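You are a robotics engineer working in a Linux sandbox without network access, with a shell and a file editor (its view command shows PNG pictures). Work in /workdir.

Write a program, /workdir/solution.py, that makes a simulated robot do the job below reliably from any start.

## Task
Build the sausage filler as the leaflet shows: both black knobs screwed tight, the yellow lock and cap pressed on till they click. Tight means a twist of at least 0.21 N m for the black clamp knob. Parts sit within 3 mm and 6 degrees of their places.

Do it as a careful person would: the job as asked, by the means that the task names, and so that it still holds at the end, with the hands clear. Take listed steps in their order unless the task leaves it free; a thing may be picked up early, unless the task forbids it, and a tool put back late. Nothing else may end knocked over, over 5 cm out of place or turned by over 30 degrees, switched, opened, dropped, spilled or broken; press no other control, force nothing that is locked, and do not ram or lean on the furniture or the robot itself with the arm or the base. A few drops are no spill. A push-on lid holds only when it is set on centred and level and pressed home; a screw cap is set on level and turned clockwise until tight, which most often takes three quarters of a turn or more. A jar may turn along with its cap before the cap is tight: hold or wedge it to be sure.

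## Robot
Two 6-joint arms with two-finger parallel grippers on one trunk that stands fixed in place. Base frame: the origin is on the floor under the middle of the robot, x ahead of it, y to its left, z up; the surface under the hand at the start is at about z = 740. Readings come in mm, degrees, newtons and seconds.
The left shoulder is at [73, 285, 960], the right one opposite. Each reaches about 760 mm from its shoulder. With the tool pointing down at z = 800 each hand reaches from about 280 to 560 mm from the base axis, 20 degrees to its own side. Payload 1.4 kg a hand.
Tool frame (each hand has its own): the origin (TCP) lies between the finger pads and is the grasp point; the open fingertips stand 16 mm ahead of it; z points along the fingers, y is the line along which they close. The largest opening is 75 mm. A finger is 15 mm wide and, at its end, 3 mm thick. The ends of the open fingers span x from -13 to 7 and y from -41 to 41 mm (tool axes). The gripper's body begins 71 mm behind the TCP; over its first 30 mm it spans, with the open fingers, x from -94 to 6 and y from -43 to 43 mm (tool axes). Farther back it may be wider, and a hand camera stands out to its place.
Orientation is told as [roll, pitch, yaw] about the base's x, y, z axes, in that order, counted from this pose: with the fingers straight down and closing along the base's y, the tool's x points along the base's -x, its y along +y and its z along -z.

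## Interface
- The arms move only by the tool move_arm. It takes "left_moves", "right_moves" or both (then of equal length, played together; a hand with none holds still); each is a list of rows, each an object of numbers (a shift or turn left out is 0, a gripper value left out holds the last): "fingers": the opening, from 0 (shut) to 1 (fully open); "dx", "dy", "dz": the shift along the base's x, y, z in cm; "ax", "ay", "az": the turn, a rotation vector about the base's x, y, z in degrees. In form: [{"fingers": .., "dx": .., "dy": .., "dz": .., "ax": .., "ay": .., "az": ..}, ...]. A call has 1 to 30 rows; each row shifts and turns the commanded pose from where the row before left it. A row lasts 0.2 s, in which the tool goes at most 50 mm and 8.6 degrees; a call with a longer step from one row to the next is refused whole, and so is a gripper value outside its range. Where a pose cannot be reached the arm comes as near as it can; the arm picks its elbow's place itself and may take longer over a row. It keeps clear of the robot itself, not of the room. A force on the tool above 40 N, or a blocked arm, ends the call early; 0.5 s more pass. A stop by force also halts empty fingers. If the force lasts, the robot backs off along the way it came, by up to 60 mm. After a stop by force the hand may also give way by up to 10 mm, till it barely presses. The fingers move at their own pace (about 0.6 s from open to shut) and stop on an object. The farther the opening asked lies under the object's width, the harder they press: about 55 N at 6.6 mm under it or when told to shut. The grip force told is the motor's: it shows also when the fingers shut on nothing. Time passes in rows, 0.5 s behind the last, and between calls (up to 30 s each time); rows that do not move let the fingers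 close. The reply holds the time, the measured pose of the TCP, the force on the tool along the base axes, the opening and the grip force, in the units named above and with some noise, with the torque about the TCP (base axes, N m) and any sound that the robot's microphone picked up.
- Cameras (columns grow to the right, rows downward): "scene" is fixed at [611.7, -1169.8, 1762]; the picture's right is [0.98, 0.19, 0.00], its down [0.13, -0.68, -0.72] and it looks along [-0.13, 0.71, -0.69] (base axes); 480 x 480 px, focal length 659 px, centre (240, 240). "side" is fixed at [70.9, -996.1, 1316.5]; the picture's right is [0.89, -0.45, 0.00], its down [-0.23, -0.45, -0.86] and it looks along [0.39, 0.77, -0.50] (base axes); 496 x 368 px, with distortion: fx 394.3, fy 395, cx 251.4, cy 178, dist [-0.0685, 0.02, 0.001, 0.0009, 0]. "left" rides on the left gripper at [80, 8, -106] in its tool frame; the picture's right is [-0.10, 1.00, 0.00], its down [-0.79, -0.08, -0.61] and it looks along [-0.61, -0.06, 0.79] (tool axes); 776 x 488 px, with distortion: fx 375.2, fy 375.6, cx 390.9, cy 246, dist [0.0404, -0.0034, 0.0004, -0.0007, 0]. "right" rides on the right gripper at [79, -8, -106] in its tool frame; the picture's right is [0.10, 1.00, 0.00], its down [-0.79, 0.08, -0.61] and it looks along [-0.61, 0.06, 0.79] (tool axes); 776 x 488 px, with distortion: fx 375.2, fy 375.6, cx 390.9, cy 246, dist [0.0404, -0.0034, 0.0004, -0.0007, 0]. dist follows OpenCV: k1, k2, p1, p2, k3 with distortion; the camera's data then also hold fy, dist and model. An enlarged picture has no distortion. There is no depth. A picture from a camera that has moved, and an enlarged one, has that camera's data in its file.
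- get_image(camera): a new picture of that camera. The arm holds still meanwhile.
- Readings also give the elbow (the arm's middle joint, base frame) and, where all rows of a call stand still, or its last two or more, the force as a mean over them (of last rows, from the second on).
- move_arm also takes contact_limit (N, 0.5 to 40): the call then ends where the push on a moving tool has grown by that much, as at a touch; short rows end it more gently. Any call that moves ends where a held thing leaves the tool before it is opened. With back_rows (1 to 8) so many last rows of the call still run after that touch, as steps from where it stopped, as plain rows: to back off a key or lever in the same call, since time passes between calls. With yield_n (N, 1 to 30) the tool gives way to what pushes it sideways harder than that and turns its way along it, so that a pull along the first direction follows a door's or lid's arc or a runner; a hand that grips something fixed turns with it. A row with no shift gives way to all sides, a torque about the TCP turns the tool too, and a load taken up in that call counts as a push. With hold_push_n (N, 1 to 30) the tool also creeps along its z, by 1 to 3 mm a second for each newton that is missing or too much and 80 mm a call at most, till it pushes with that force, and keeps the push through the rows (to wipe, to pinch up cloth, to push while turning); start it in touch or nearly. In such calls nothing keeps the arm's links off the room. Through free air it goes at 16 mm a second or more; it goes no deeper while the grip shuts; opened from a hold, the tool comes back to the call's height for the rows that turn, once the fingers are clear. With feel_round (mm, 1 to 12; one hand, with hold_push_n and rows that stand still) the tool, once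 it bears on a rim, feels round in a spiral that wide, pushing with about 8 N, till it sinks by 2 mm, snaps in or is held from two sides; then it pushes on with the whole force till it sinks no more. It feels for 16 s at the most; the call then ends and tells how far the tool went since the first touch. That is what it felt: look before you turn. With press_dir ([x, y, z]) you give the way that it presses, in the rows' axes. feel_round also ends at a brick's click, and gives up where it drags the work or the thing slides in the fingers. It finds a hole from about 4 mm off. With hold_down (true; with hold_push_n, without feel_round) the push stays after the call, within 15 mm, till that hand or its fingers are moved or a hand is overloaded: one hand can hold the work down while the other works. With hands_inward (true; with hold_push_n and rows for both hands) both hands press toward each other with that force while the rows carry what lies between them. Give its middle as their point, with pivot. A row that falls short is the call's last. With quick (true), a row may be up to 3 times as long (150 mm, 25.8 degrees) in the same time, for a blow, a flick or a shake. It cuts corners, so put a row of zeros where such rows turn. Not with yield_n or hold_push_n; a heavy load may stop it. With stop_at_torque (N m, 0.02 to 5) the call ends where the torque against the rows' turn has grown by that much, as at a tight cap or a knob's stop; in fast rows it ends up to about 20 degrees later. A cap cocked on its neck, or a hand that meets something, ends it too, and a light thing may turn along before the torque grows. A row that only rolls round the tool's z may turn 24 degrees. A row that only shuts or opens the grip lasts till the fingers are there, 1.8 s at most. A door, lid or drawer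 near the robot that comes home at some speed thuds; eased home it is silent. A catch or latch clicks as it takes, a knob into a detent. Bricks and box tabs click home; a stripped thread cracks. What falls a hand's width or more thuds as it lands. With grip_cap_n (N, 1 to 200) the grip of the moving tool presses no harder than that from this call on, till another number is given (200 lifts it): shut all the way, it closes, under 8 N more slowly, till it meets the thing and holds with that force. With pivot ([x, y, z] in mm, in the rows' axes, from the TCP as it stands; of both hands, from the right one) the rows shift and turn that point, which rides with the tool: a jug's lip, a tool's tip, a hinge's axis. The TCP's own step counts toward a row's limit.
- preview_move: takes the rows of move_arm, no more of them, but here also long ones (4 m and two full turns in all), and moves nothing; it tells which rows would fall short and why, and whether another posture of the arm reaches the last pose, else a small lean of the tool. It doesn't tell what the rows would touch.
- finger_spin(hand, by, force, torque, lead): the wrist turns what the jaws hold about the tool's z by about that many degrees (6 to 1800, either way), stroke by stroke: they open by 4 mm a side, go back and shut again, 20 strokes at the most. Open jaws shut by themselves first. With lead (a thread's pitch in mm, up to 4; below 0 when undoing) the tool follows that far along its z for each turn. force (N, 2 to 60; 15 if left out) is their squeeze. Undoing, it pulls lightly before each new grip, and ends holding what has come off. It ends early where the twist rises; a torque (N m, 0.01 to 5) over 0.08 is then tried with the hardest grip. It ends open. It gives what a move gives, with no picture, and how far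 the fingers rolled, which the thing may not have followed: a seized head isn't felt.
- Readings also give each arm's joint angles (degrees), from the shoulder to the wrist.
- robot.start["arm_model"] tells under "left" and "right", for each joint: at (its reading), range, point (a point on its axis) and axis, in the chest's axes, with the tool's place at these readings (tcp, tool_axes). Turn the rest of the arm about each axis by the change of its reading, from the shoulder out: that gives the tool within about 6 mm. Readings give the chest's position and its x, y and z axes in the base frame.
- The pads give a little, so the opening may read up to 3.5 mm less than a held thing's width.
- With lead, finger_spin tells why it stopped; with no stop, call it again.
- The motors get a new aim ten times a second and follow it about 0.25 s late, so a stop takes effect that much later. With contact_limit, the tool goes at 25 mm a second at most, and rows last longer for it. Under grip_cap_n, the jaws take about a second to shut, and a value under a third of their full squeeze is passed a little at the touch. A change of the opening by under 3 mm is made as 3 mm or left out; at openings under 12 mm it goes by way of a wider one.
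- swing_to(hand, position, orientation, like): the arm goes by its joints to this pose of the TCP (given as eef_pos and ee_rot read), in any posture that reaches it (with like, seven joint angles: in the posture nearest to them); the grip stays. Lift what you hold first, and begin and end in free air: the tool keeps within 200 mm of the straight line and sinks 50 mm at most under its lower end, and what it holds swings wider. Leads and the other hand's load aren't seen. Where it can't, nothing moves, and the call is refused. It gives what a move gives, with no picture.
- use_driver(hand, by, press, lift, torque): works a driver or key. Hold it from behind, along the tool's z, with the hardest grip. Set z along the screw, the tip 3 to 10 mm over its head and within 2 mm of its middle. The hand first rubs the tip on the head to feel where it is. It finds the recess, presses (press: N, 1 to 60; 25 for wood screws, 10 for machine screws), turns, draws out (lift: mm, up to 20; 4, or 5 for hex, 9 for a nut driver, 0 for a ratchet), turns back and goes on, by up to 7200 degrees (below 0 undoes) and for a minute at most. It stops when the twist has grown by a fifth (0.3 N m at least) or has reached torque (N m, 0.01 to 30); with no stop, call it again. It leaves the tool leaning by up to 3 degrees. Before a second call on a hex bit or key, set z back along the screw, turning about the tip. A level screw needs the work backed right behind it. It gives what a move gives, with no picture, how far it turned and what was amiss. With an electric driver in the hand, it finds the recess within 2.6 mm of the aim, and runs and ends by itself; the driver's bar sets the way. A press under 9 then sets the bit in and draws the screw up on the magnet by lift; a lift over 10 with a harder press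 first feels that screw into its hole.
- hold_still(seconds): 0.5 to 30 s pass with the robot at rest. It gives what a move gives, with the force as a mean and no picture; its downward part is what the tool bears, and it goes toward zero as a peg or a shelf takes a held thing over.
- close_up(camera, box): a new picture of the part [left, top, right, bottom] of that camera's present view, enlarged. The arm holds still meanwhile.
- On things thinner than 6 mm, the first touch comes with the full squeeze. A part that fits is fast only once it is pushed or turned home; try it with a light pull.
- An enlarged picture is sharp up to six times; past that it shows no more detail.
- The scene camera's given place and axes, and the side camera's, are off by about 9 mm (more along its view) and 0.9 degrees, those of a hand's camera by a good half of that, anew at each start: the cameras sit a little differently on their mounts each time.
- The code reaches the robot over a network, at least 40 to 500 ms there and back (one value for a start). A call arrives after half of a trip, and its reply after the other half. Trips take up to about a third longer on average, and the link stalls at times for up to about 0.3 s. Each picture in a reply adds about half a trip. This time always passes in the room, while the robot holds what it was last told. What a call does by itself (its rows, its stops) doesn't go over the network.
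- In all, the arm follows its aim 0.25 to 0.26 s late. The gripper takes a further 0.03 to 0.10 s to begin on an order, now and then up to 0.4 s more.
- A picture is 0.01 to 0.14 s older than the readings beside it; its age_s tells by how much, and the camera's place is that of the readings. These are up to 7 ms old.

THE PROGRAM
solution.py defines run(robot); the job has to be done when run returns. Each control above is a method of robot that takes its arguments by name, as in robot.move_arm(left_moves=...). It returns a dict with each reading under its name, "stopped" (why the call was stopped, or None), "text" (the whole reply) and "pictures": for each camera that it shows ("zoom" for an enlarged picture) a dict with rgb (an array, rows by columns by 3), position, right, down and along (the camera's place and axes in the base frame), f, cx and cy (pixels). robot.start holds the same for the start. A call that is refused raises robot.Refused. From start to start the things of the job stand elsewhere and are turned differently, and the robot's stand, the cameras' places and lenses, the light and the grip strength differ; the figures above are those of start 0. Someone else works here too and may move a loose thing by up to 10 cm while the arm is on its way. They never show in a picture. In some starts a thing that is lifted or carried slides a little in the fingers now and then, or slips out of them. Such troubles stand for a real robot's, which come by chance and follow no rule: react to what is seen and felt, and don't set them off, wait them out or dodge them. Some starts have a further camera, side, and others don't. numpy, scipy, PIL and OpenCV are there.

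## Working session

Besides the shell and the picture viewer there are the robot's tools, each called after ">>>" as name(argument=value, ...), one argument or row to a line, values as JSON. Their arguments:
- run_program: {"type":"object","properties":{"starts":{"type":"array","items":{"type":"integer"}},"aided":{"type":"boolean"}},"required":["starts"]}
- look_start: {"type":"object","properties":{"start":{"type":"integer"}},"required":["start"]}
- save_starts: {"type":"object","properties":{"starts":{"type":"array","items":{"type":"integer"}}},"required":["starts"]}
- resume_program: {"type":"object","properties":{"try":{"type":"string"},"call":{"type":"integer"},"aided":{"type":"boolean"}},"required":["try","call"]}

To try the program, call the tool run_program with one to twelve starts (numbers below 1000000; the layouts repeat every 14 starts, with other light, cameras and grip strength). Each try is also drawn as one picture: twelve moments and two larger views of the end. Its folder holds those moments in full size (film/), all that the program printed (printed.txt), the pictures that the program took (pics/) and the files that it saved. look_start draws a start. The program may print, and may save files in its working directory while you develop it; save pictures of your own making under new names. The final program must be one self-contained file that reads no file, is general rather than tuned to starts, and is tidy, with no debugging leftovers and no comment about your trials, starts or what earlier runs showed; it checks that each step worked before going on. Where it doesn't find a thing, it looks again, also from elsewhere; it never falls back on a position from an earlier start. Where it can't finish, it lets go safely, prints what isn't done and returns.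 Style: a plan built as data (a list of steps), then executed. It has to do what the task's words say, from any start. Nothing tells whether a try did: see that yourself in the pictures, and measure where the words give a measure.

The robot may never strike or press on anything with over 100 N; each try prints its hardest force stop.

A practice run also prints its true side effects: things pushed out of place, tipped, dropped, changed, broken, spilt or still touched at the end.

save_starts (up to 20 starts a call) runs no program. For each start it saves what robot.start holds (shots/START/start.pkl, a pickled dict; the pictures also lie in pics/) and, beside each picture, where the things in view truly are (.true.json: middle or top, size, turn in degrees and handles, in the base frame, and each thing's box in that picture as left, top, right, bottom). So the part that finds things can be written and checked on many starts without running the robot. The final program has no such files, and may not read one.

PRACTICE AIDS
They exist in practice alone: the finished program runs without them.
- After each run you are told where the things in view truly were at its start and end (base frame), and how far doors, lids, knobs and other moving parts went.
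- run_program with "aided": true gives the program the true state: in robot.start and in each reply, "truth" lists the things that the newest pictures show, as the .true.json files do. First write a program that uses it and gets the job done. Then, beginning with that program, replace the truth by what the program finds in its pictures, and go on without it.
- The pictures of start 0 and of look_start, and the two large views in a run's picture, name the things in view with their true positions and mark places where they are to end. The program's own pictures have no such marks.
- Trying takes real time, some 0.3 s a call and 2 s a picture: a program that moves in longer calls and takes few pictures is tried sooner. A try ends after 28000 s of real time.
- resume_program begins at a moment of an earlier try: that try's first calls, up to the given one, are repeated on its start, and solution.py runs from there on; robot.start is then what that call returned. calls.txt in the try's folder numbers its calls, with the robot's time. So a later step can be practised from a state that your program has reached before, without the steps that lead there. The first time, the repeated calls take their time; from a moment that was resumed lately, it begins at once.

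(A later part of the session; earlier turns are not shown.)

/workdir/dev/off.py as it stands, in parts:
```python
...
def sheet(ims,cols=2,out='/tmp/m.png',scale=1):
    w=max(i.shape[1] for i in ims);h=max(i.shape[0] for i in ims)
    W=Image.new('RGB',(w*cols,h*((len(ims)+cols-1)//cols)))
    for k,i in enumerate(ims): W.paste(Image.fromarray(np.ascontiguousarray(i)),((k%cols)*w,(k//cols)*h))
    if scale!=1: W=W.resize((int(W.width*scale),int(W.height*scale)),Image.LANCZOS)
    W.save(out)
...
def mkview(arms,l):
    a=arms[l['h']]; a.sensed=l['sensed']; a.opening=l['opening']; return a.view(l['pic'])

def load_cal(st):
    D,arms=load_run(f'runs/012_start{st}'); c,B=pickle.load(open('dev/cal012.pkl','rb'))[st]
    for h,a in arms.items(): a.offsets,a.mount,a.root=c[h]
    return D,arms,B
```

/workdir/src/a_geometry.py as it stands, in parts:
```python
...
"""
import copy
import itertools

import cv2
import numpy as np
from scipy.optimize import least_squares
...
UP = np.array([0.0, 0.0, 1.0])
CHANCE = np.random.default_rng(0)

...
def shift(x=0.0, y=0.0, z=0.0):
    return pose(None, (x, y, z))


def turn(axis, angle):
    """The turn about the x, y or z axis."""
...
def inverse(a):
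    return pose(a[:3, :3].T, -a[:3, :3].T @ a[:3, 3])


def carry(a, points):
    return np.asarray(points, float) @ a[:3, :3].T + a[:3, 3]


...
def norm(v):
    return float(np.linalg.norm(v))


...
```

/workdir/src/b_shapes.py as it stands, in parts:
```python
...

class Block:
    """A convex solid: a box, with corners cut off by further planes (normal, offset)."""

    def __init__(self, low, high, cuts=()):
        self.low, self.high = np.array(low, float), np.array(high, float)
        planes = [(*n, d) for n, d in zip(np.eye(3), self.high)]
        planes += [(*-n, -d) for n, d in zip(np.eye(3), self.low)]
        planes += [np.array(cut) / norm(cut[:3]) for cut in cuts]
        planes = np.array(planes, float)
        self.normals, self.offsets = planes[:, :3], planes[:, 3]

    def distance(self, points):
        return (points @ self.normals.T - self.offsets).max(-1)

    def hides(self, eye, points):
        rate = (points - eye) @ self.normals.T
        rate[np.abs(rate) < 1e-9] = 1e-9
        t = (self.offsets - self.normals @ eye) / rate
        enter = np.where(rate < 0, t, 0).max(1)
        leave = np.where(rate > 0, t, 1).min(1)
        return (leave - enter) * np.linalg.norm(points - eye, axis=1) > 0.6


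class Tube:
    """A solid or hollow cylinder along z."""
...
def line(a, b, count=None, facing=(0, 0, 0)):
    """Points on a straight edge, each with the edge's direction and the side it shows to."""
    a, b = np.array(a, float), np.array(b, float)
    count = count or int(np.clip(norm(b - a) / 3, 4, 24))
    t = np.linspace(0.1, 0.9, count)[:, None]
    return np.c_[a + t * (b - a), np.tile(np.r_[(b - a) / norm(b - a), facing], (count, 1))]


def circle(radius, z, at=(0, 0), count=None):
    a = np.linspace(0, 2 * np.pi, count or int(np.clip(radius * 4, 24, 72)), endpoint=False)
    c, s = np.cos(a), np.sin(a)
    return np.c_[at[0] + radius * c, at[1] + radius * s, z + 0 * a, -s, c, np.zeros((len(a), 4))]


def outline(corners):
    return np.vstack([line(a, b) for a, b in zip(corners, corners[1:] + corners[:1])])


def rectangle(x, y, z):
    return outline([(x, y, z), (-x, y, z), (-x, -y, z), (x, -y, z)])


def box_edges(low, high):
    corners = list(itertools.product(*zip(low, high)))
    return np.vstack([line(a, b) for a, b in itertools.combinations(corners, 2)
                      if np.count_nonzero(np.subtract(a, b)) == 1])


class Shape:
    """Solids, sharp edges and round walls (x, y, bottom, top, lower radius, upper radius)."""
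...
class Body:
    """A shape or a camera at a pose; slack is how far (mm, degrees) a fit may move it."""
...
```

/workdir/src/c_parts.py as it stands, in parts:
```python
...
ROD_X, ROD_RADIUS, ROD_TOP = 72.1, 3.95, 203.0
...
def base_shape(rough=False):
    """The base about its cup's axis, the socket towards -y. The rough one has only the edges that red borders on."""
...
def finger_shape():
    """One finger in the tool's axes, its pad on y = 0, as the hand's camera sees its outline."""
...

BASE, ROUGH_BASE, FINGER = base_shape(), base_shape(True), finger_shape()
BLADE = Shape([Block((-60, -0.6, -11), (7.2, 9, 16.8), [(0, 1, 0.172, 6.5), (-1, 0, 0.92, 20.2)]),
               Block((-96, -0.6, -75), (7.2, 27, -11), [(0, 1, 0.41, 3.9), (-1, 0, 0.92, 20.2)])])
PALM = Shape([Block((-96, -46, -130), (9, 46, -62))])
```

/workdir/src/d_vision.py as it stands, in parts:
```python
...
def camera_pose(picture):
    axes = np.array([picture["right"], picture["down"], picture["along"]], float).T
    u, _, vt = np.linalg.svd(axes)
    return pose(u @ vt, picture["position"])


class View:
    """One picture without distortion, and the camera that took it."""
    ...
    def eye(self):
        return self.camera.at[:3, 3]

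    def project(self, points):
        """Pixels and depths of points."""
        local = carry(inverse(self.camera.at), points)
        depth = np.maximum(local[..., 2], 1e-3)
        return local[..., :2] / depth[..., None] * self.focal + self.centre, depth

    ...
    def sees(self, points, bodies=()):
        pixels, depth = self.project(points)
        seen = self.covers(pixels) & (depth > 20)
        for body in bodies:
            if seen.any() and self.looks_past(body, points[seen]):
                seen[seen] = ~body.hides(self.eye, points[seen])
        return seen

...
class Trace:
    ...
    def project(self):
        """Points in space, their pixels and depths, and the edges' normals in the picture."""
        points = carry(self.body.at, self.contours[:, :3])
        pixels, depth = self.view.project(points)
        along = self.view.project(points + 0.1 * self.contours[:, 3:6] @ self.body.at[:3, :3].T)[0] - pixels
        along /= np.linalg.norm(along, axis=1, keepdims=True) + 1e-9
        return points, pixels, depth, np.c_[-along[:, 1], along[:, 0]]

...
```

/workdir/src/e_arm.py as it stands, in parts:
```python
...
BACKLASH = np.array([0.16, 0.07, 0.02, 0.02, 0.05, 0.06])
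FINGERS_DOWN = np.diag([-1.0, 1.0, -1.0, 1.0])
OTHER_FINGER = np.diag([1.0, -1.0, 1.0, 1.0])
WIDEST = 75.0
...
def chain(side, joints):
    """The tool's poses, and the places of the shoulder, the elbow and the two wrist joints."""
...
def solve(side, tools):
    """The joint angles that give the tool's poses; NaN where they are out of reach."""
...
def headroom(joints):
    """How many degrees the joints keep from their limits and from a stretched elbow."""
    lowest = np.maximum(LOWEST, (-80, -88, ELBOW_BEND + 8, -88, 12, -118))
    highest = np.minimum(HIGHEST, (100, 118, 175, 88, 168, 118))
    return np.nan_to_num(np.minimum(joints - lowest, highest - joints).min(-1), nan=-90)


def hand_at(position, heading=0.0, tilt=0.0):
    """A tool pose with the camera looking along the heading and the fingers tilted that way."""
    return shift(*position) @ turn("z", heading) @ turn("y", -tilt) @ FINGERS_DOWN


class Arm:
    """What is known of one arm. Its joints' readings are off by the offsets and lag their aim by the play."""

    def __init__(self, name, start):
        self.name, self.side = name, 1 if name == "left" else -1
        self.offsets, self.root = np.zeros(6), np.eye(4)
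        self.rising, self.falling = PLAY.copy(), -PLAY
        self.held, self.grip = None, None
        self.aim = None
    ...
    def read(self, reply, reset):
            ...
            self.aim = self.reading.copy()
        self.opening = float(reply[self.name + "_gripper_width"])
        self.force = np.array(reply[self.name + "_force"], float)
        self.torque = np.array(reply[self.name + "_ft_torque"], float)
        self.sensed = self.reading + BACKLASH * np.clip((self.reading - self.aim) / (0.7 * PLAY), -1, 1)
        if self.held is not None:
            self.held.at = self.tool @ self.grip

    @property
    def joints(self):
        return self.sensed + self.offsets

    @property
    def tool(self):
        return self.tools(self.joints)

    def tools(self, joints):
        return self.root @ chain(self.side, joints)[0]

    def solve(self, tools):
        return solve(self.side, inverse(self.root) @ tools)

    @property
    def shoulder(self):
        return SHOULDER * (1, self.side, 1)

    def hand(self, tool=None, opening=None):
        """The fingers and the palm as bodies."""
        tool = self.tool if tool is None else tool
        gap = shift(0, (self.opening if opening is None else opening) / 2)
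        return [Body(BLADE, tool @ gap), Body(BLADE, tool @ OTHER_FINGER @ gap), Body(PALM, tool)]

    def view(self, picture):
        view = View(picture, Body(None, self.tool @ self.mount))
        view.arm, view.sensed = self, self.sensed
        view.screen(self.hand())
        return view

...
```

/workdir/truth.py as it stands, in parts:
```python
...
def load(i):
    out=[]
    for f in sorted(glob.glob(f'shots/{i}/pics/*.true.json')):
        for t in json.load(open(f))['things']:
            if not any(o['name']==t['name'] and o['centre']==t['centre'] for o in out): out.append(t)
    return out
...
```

```bash
cd /workdir
python3 - <<'EOF'
s=open('/workdir/src/b_shapes.py').read()
s=s.replace('''    def hides(self, eye, points):
        rate = (points - eye) @ self.normals.T''','''    def skin(self):
        grid = np.stack(np.meshgrid(*map(spaced, self.low, self.high)), -1).reshape(-1, 3)
        return grid[np.abs(self.distance(grid)) < 1e-6]

    def hides(self, eye, points):
        rate = (points - eye) @ self.normals.T''')
s=s.replace('''    def hides(self, eye, points):
        ray, start = points - eye, eye[:2] - self.at''','''    def skin(self):
        hoops = [(r, z) for r in spaced(self.bore, self.radius) for z in spaced(self.low[2], self.high[2])
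                 if r in (self.radius, self.bore or None) or z in (self.low[2], self.high[2])]
        return np.vstack([circle(r, z, self.at, int(r) + 3)[:, :3] for r, z in hoops])

    def hides(self, eye, points):
        ray, start = points - eye, eye[:2] - self.at''')
s=s.replace('''class Block:''','''def spaced(low, high, step=6.5):
    return np.linspace(low, high, int(np.ceil((high - low) / step)) + 1)


class Block:''',1)
s=s.replace('''def rectangle(x, y, z):
    return outline([(x, y, z), (-x, y, z), (-x, -y, z), (x, -y, z)])


def box_edges(low, high):
    corners = list(itertools.product(*zip(low, high)))
    return np.vstack([line(a, b) for a, b in itertools.combinations(corners, 2)
                      if np.count_nonzero(np.subtract(a, b)) == 1])
''','''def rectangle(x, y, z):
    return outline([(x, y, z), (-x, y, z), (-x, -y, z), (x, -y, z)])


def uprights(x, y, bottom, top):
    return np.vstack([line((a, b, bottom), (a, b, top)) for a in (x, -x) for b in (y, -y)])


def slab(x, y, bottom, top):
    return Block((-x, -y, bottom), (x, y, top))
''')
s=s.replace('''    def distance(self, points):
        return np.min([s.distance(points) for s in self.solids], 0)
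''','''    @functools.cached_property
    def skin(self):
        points = np.vstack([s.skin() for s in self.solids])
        return points[self.distance(points) > -0.5]

    def distance(self, points):
        return np.min([s.distance(points) for s in self.solids], 0)
''')
s=s.rstrip()+'''

    @property
    def skin(self):
        return carry(self.at, self.shape.skin)


class Group(Shape):
    """Bodies that move as one shape."""

    def __init__(self, members):
        self.solids = members
        self.middle, self.reach = members[0].middle, members[0].shape.reach + 50

    def contours(self, eye):
        found = [(body.shape.contours(carry(inverse(body.at), eye)), body.at) for body in self.solids]
        return np.vstack([np.c_[carry(at, edges[:, :3]), edges[:, 3:6] @ at[:3, :3].T] for edges, at in found])
'''
open('/workdir/src/b_shapes.py','w').write(s)
s=open('/workdir/src/a_geometry.py').read()
s=s.replace("import copy\nimport itertools\n","import copy\nimport functools\nimport itertools\nfrom dataclasses import dataclass\n")
s=s.replace('''CHANCE = np''','''FINGERS_DOWN = np.diag([-1.0, 1.0, -1.0, 1.0])
CHANCE = np''')
s=s.rstrip()+'''


def hand_at(position, heading=0.0, tilt=0.0):
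    """A tool pose with the camera looking along the heading and the fingers tilted that way."""
    return shift(*position) @ turn("z", heading) @ turn("y", -tilt) @ FINGERS_DOWN
'''
open('/workdir/src/a_geometry.py','w').write(s)
s=open('/workdir/src/e_arm.py').read()
s=s.replace("FINGERS_DOWN = np.diag([-1.0, 1.0, -1.0, 1.0])\n","")
a=s.index("def hand_at"); b=s.index("class Arm")
s=s[:a]+s[b:]
open('/workdir/src/e_arm.py','w').write(s)
s=open('/workdir/src/c_parts.py').read()
a=s.index("BASE, ROUGH_BASE, FINGER =")
s=s[:a]+'''def nozzle_shape():
    """The nozzle along z from the back of its flange; y points up."""
    edges = [circle(8.15, 90), circle(6.1, 90)] + [line((x, 17.4, 0), (x, 17.4, 4.8)) for x in (-17.7, 17.7)]
    edges += [rectangle(17.7, 17.3, z) for z in (0, 4.8)]
    solids = [slab(17.5, 17.1, 0.2, 4.6), Tube(10.4, 4.6, 22), Tube(9.2, 22, 46), Tube(8, 46, 90)]
    return Shape(solids, edges, [(0, 0, 4.8, 18, 10.55, 10.55), (0, 0, 18, 73, 10.55, 8.15), (0, 0, 73, 90, 8.15, 8.15)])


def lock_shape():
    edges = [rectangle(20, 6.45, 0), rectangle(20, 6.45, 18.05), rectangle(18, 4.45, 20.05), uprights(20, 6.45, 0, 18),
             rectangle(17.65, 2.5, -6.05), rectangle(16.65, 1.5, -7.05), uprights(17.65, 2.5, -6, 0)]
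    return Shape([slab(19.8, 6.25, 0.2, 18), slab(18, 4.45, 18, 19.9), slab(17.45, 2.3, -6.1, 0.2)], edges)


def ring_shape(radius, bore, top, bottom=0.0):
    edges = [circle(r, z) for r in (radius, bore) for z in (bottom, top)]
    walls = [(0, 0, bottom, top, radius, radius)] if top - bottom > 8 else []
    return Shape([Tube(radius - 0.1, bottom, top, bore + 0.1)], edges, walls)


def barrel_shape():
    edges = [circle(45.05, 108.9), circle(44.3, 110.1), circle(41.95, 110.1), circle(45.05, 1)]
    return Shape([Tube(44.9, 0, 109, 42.05), Tube(44.2, 109, 110, 42.05)], edges, [(0, 0, 3, 107, 45.05, 45.05)])


def piston_shape():
    solids = [Tube(41, 0, 15), Tube(12.2, 15, 24.2), Tube(6.2, 24, 153), slab(4.25, 4.25, 153, 168), Tube(3.3, 168, 178.5)]
    edges = [circle(41.1, 15), circle(41.1, 1.5), circle(12.4, 24.3, count=24), circle(2.4, 179.2, count=12),
             rectangle(4.46, 4.46, 167.9), rectangle(3.46, 3.46, 168.9), uprights(4.46, 4.46, 154, 167.9)]
    return Shape(solids, edges, [(0, 0, 27, 150, 6.65, 6.65), (0, 0, 169, 178, 3.45, 3.45)])


def bridge_shape():
    edges = [rectangle(88, 21.9, 0), rectangle(88, 21.9, 9.6), uprights(88, 21.9, 0, 9.6), circle(7.64, 9.6)]
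    return Shape([slab(87.9, 21.8, 0, 9.5)], edges + [circle(4.67, 9.6, (x, 0)) for x in (-ROD_X, ROD_X)])


def wheel_shape():
    solids = [Tube(44.3, 0, 12, 35.5), Tube(42.3, 12, 13.9, 35.5), slab(10.7, 10.7, 0, 13.7),
              slab(35.5, 3.3, 2, 7.2), slab(3.3, 35.5, 2, 7.2)]
    edges = [circle(r, z, count=48) for r, z in ((44.4, 2), (44.4, 11.9), (42.4, 14), (35.4, 14), (35.4, 0.3))]
    edges += [rectangle(10.8, 10.8, 13.8), rectangle(4.92, 4.92, 13.8)]
    for angle, y in itertools.product((0, 90, 180, 270), (-3.4, 3.4)):
        edges.append(line(*carry(turn("z", angle), [(10.8, y, 7.3), (35.4, y, 7.3)])))
    return Shape(solids, edges)


BASE, ROUGH_BASE, FINGER = base_shape(), base_shape(True), finger_shape()
RAILS = Shape([slab(50, 50, 0, 8)] + [Block((-50, y - 3, 8), (50, y + 3, 13.8)) for y in (-25, 25)],
              [rectangle(50, 50, 8)] + [line((-50, y, 14), (50, y, 14)) for y in (-28, -22, 22, 28)])
BLADE = Shape([Block((-60, -0.6, -11), (7.2, 9, 16.8), [(0, 1, 0.172, 6.5), (-1, 0, 0.92, 20.2)]),
               Block((-96, -0.6, -75), (7.2, 27, -11), [(0, 1, 0.41, 3.9), (-1, 0, 0.92, 20.2)])])
HOUSING = Shape([Block((-98, -48, -200), (11, 48, -66)), Block((11, -24, -140), (96, 24, -90))])
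PAD = np.array([(6.2, -60), (6.2, 16), (-4.8, 16), (-74.7, -60)])


# ---------------------------------------------------------------- ways to hold them

@dataclass
class Grip:
    """The tool's pose on a part, the fingers' gap on it and on the way to it; a rough grip only moves it about."""
    tool: np.ndarray
    width: float
    opening: float
    cost: float = 0.0
    rough: bool = False


def pinch(point, heading, tilt, depth):
    """The tool's pose with the point in the middle of the pads and the fingertips that far below it."""
    corners = carry(hand_at((0, 0, 0), 0, tilt), np.c_[PAD[:, 0], np.zeros(4), PAD[:, 1]])
    low = int(corners[:, 2].argmin())
    level = corners[low, 2] + depth
    sides = [np.interp(level, side[:, 2], side[:, 0]) for side in (corners[low::-1], corners[low:])]
    return shift(*point) @ turn("z", heading) @ hand_at((-np.mean(sides), 0, -level), 0, tilt)


TILTS = (-24, -12, 0, 10, 18, 26, 34, 41, 47)


def pinches(points, headings, depth, width, opening, cost=0.0, rough=False, frame=np.eye(4), tilts=TILTS):
    return [Grip(frame @ pinch(point, heading, tilt, depth), width, opening, cost + (abs(tilt - 8) / 35) ** 2, rough)
            for point, heading, tilt in itertools.product(points, headings, tilts)]


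def nozzle_grips():
    grips = []
    for along, roll in itertools.product((19, 27, 36, 46), (0, -15, 15, -30, 30)):
        frame = turn("z", roll) @ turn("x", -90) @ turn("z", -90)
        grips += pinches([(along, 0, 0)], (0, 180), 8, 20, 38, abs(along - 24) / 40 + abs(roll) / 25, frame=frame)
    return grips


def lock_grips():
    lying, tilts = turn("x", -90), (-31, -26, -15, 0, 15, 28, 36, 42, 47)
    ends = pinches([(0, -11, 0)], (90, -90), 5.6, 40, 56, frame=lying, tilts=tilts)
    return ends + pinches([(0, -6.5, 0)], (0, 180), 5.6, 27, 44, 0.5, True, lying)


def bridge_grips():
    grips = pinches([(x, 0, 5) for x in (0, -15, 15)], (0,), 6.5, 44, 62)
    for skew in (14, 22, 30, 36):
        grips += pinches([(0, 0, 5)], (skew, -skew), 5, 44 / np.cos(np.radians(skew)), 75, skew / 12, True)
    return grips


def spins(count):
    return np.array([turn("z", angle) for angle in np.arange(count) * 360 / count])


@dataclass(eq=False)
class Kind:
    """A kind of part: how it looks, how it lies on the table, which turns leave it the same, how to hold it."""
    name: str
    shape: Shape
    hue: str
    lying: np.ndarray
    yaws: np.ndarray
    symmetry: np.ndarray
    grips: list
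    weight: float


ROUND, FLAT = spins(24), np.eye(4)
NOZZLE = Kind("nozzle", nozzle_shape(), "white", shift(0, 42, 18.1) @ turn("x", 96.6), spins(30), spins(1),
              nozzle_grips(), 0.3)
LOCK = Kind("yellow lock", lock_shape(), "yellow", shift(0, 6.5, 6.45) @ turn("x", 90), spins(24), spins(2),
            lock_grips(), 0.1)
RING = Kind("blue ring", ring_shape(45.05, 28.05, 4), "blue", FLAT, spins(1), ROUND,
            pinches([(0, 0, 2)], (0,), 4.5, 49, 24), 0.2)
BARREL = Kind("barrel", barrel_shape(), "white", FLAT, spins(1), ROUND,
              pinches([(0, 43.5, 101), (0, -43.5, 101)], (0,), 10, 3, 24), 2.0)
PISTON = Kind("piston", piston_shape(), "white", FLAT, spins(1), spins(4),
              pinches([(0, 0, 128)], range(0, 90, 15), 14, 13, 40, tilts=TILTS[3:] + (54,)), 2.0)
BRIDGE = Kind("red bridge", bridge_shape(), "red", FLAT, spins(48)[:24], spins(2), bridge_grips(), 1.0)
WASHER = Kind("washer", ring_shape(12, 4.45, 3.9), "white", FLAT, spins(1), ROUND,
              pinches([(0, 0, 2.2)], (0,), 2.2, 24, 38), 0.0)
KNOB = Kind("black knob", ring_shape(15.05, 4.28, 16.9, 4.1), "black", FLAT, spins(1), ROUND,
            pinches([(0, 0, 10.5)], (0,), 7.5, 30, 46), 0.2)
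WHEEL = Kind("hand wheel", wheel_shape(), "black", FLAT, spins(24)[:6], spins(4),
             pinches([(0, 0, 11.3)], (0,), 3.6, 21.6, 36)
             + [Grip(turn("z", 45) @ grip.tool, 9, 24, grip.cost + 1.5)
                for grip in pinches([(0, 40, 8), (0, -40, 8)], (0,), 6, 9, 24)], 0.6)
CAP = Kind("yellow cap", Shape([Tube(8.9, 0, 15)], [circle(9, 0), circle(9, 15)], [(0, 0, 0, 15, 9, 9)]), "yellow",
           FLAT, spins(1), ROUND, pinches([(0, 0, 9)], (0,), 6.5, 18, 34), 0.0)
'''
open('/workdir/src/c_parts.py','w').write(s)
s=open('/workdir/src/e_arm.py').read()
s=s.replace("Body(PALM, tool)","Body(HOUSING, tool)").replace("The fingers and the palm as bodies","The fingers and their housing as bodies")
open('/workdir/src/e_arm.py','w').write(s)
EOF
export OMP_NUM_THREADS=1 && ls runs/*/pics | grep -i -E "zoom|scene|side" | head; python3 - <<'EOF'
exec(open('dev/off.py').read())
print([(k.name,len(k.shape.skin),len(k.grips)) for k in (NOZZLE,LOCK,RING,BARREL,PISTON,BRIDGE,WASHER,KNOB,WHEEL,CAP)],len(BASE.skin))
ims=[]
for st,cam in ((0,'side'),(0,'scene')):
    s=pickle.load(open(f'shots/{st}/start.pkl','rb')); p=s['pictures'][cam]; v=View(p,Body(None,camera_pose(p))); k=4
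    im=cv2.resize(np.clip((np.exp(v.tone)-25)*1.8,0,255).astype(np.uint8),None,fx=k,fy=k,interpolation=cv2.INTER_CUBIC)
    a=Arm('right',s)
    for b in HOUSING.solids:
        c=np.array(list(itertools.product(*zip(b.low,b.high))))
        px=(v.project(carry(a.tool,c))[0]+.5)*k
        for i,j in itertools.combinations(range(8),2):
            if np.count_nonzero(c[i]-c[j])==1: cv2.line(im,tuple(px[i].astype(int)),tuple(px[j].astype(int)),(0,255,0),1)
    for X in chain(-1,a.joints)[1].tolist()+[(60,-300,900),(60,0,900),(60,0,960),(60,-300,840),(150,-300,900)]:
        u=(v.project(np.array(X))[0]+.5)*k; cv2.circle(im,tuple(u.astype(int)),4,(255,0,255),-1)
    u=(v.project(a.tool[:3,3]+(-100,0,50))[0]*k).astype(int); ims.append(im[max(u[1]-450,0):u[1]+450,max(u[0]-400,0):u[0]+400])
sheet(ims,2)
EOF
```

```text
000_scene.json
000_scene.png
000_side.json
000_side.png
000_scene.json
000_scene.png
000_side.json
000_side.png
001_zoom.json
001_zoom.png
[('nozzle', 360, 360), ('yellow lock', 154, 36), ('blue ring', 312, 9), ('barrel', 1840, 18), ('piston', 780, 42), ('red bridge', 534, 99), ('washer', 64, 9), ('black knob', 96, 9), ('hand wheel', 761, 27), ('yellow cap', 64, 9)] 3508
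```

View /tmp/m.png

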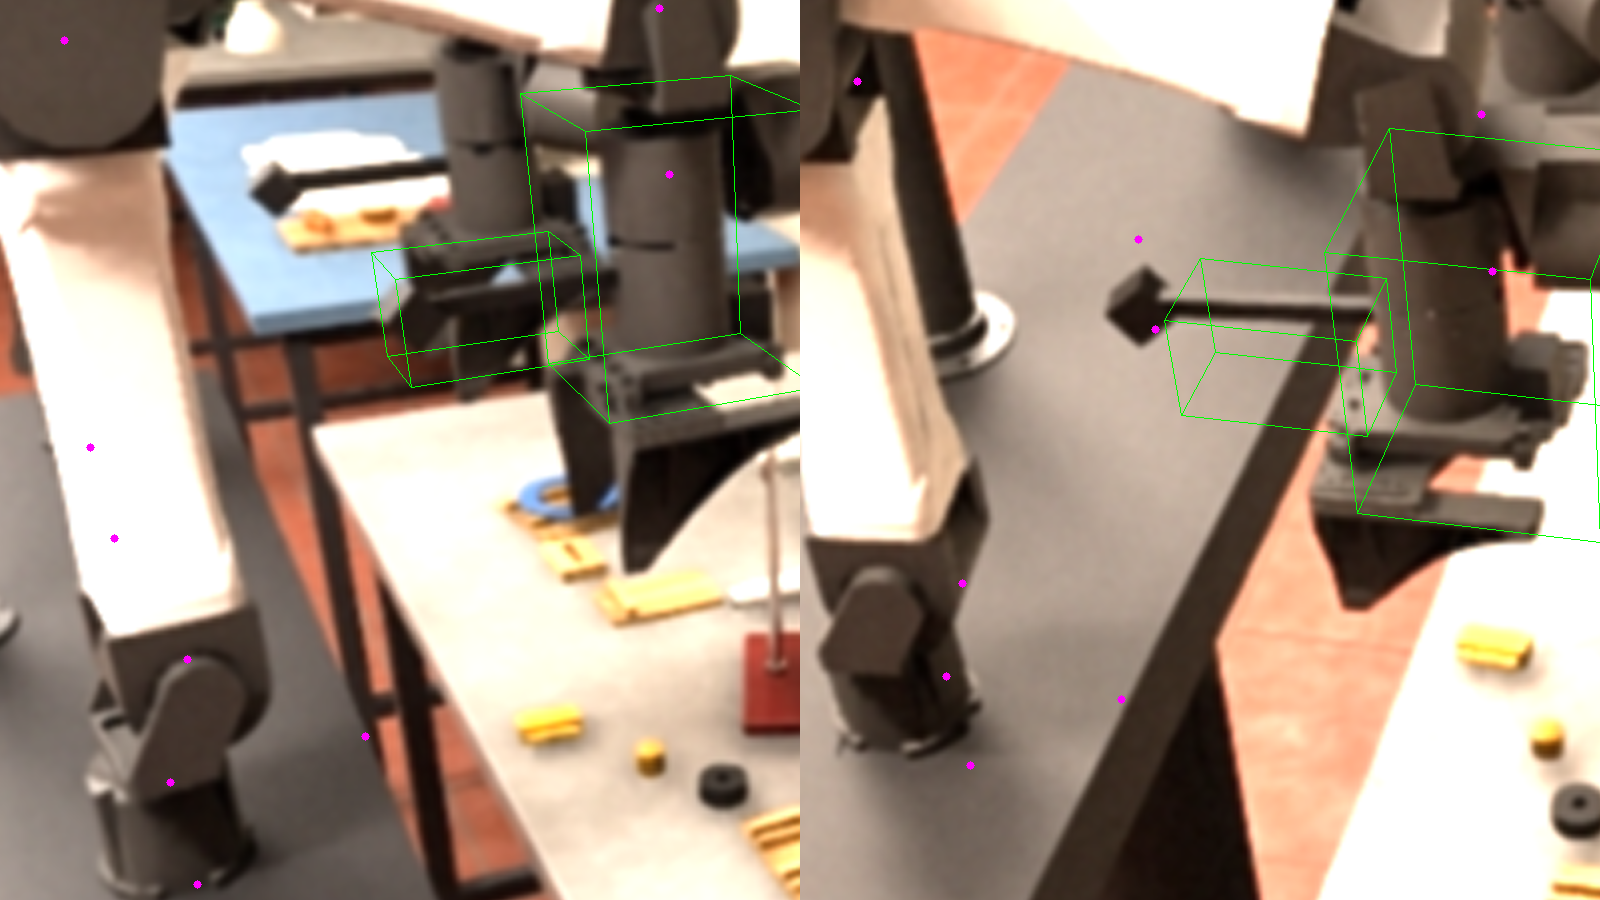

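```bash
cd /workdir && export OMP_NUM_THREADS=1 && python3 - <<'EOF'
exec(open('dev/off.py').read())
ims=[]
def draw(v,k,gain=1.5):
    im=cv2.resize(np.clip((np.exp(v.tone)-25)*gain,0,255).astype(np.uint8),None,fx=k,fy=k,interpolation=cv2.INTER_CUBIC)
    for (x,z),c in (((150,900),(0,255,0)),((150,860),(255,0,255)),((130,900),(0,255,255)),((170,860),(255,255,0))):
        P=np.array([(x,y,z) for y in range(-450,451,15)],float); px,d=v.project(P)
        for u,dd in zip((px+.5)*k,d):
            if dd>30 and abs(u).max()<5000: cv2.circle(im,tuple(u.astype(int)),2,c,-1)
    return im
D,arms,B=load_cal(0)
S=[l for l in D['log'] if l['kind']=='survey']
ims.append(draw(mkview(arms,S[2]),1)); 
for st in (0,3):
  s=pickle.load(open(f'shots/{st}/start.pkl','rb'))
  for cam in ('scene','side'):
    if cam in s['pictures']: p=s['pictures'][cam]; ims.append(draw(View(p,Body(None,camera_pose(p))),1.5)[50:538,:500])
sheet([np.hstack([ims[0],ims[1]]),np.hstack(ims[2:4])],1)
EOF
```

```text
(no output)
```

View /tmp/m.png

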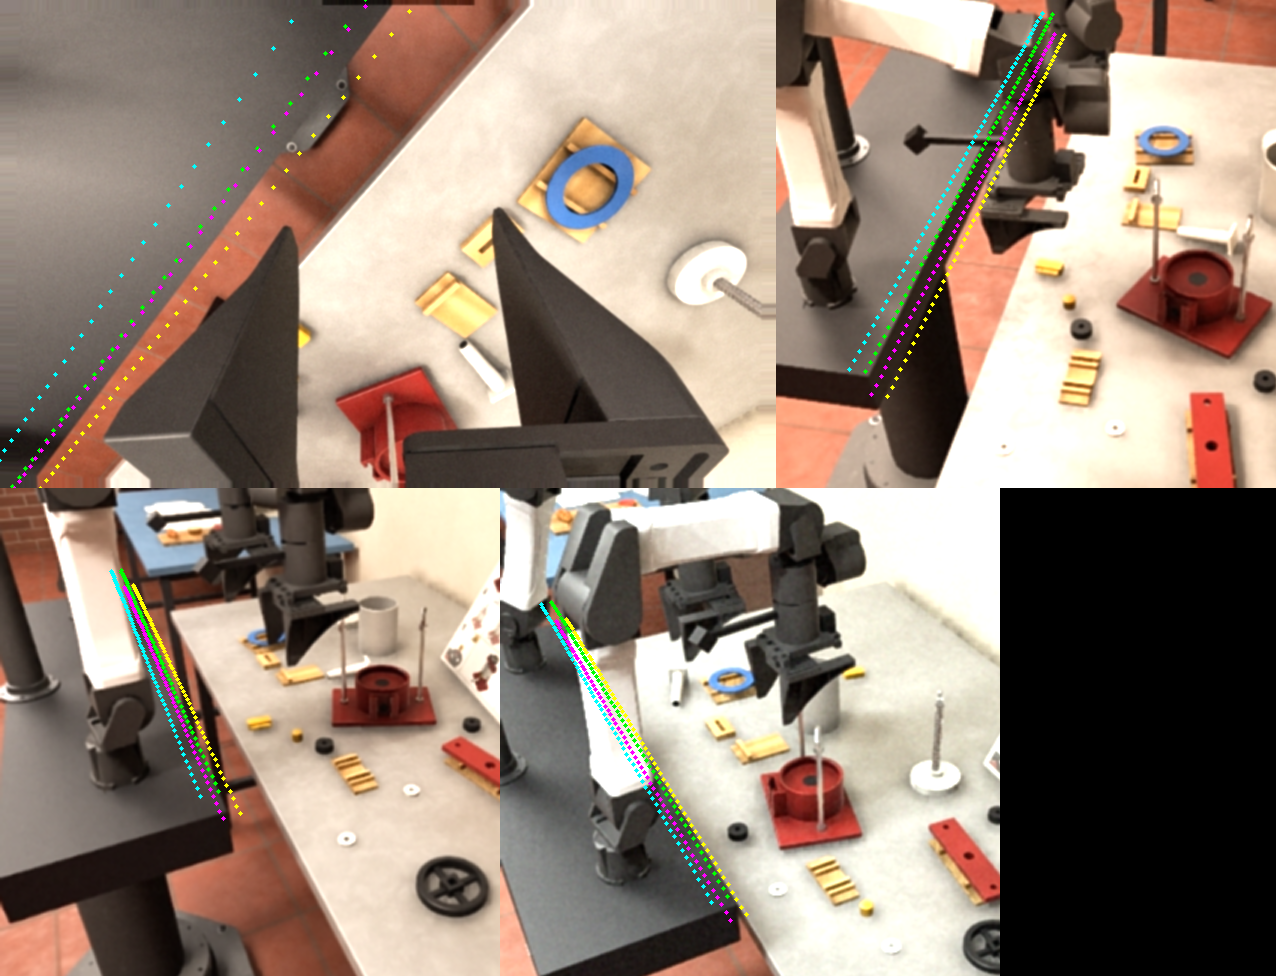

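```bash
cd /workdir && export OMP_NUM_THREADS=1 && cat > dev/t7.py <<'EOF'
exec(open('dev/off.py').read())
s=pickle.load(open('shots/0/start.pkl','rb')); arms=[Arm(h,s) for h in ('left','right')]
STAND=Body(Shape([Block((-200,-465,828),(166,465,897))]),np.eye(4))
G=np.stack(np.meshgrid(np.arange(180,860,25.),np.arange(-800,801,25.),[745.]),-1).reshape(-1,3)
R=np.minimum(np.hypot(G[:,0]-60,G[:,1]-300),np.hypot(G[:,0]-60,G[:,1]+300)); G=G[R<790]; R=R[R<790]
W=np.where(abs(G[:,1])>650,.3,1)*np.where(R>730,.5,1)
V={}
for a in arms: a.opening=0; V[a]=a.view(s['pictures'][a.name]); 
def cover(b,r,t,h,z=990):
    out=[]
    for a in arms:
        T=hand_at(a.shoulder*(1,1,0)+(r*np.cos(np.radians(b)),r*np.sin(np.radians(b)),z),b,t[0])@FINGERS_DOWN@turn('x',t[1])@turn('z',h)@FINGERS_DOWN
        q=solve(a.side,T)
        if headroom(q)<5 or carry(T,[(-94,s*40,-55) for s in (1,-1)]+[(90,0,-95)])[:,2].min()<985: return None
        v=V[a]; v.camera=Body(None,T@a.mount); ok=v.sees(G,[STAND])&v.sees(G+(0,0,15)); d=G-v.eye; n=np.linalg.norm(d,axis=1)
        out.append(ok*375/n*(-d[:,2]/n)**.5)
    return np.array(out)
C={}
for b in (-50,-35,-17,0,17,35,50):
  for r in (220,280,340,400,450):
    for t in (-8,0,6,12):
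      for ro,h in ((0,0),(0,45),(0,-45),(25,90),(-25,-90),(-25,90),(25,-90)):
        c=cover(b,r,(t,ro),h)
        if c is not None: C[b,r,t,ro,h]=c
print(len(C))
def score(keys):
    A=np.sort(np.vstack([C[k] for k in keys]+[np.zeros((2,len(G)))]),0)[::-1]
    return (W*(np.minimum(A[0],.85)+.7*np.minimum(A[1],.8)+.2*np.minimum(A[2],.7))).sum()/W.sum(),A
for simple in (True,False):
    K=[k for k in C if not simple or k[3]==0]; sel=[]
    for n in range(7): sel.append(max(K,key=lambda k:score(sel+[k])[0]))
    for it in range(2):
        for i in range(7): sel[i]=max(K,key=lambda k:score(sel[:i]+sel[i+1:]+[k])[0])
    sc,A=score(sel); print(sorted(sel),round(sc,3),'unseen',np.average(A[0]==0,weights=W).round(3),'once',np.average(A[1]==0,weights=W).round(3),np.percentile(A[0],(5,50)))
EOF
python3 dev/t7.py
```

```text
547
[(-50, 220, 0, 0, 0), (-50, 220, 0, 0, 0), (-50, 220, 0, 0, 0), (-50, 220, 0, 0, 0), (-50, 220, 0, 0, 0), (-50, 220, 0, 0, 0), (-50, 220, 0, 0, 0)] 0.0 unseen 1.0 once 1.0 [0. 0.]
[(-50, 220, 0, 0, 0), (-50, 220, 0, 0, 0), (-50, 220, 0, 0, 0), (-50, 220, 0, 0, 0), (-50, 220, 0, 0, 0), (-50, 220, 0, 0, 0), (-50, 220, 0, 0, 0)] 0.0 unseen 1.0 once 1.0 [0. 0.]
```

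```bash
cd /workdir && export OMP_NUM_THREADS=1 && python3 - <<'EOF'
s=open('/workdir/src/c_parts.py').read()
s=s.replace("HOUSING = Shape([Block((-98, -48, -200), (11, 48, -66)), Block((11, -24, -140), (96, 24, -90))])","PALM = Shape([Block((-96, -46, -130), (9, 46, -62))])\nHOUSING = Shape([Block((-99, -49, -108), (12, 49, -66)), Block((-84, -40, -225), (-4, 40, -108)),\n                 Block((-4, -16, -130), (66, 16, -96)), Block((64, -25, -132), (104, 25, -91))])\nSTAND = Shape([Block((120, -465, 828), (166, 465, 897))])")
open('/workdir/src/c_parts.py','w').write(s)
s=open('/workdir/src/e_arm.py').read()
s=s.replace("Body(HOUSING, tool)","Body(PALM, tool)").replace("The fingers and their housing as bodies","The fingers and the palm as bodies")
open('/workdir/src/e_arm.py','w').write(s)
EOF
python3 dev/t7.py
```

```text
547
[(-35, 220, 0, 0, 45), (-17, 450, 12, 0, -45), (0, 280, 0, 0, -45), (0, 450, 12, 0, -45), (17, 340, 6, 0, 45), (35, 220, 0, 0, -45), (35, 400, 6, 0, 45)] 1.364 unseen 0.0 once 0.01 [0.51 0.84]
[(-50, 340, 6, -25, 90), (-35, 400, 6, 0, -45), (-17, 450, 12, 25, -90), (0, 340, 6, 0, 0), (0, 400, 6, 25, -90), (17, 400, 6, 0, 45), (35, 400, 6, 25, -90)] 1.391 unseen 0.0 once 0.029 [0.57 0.86]
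```

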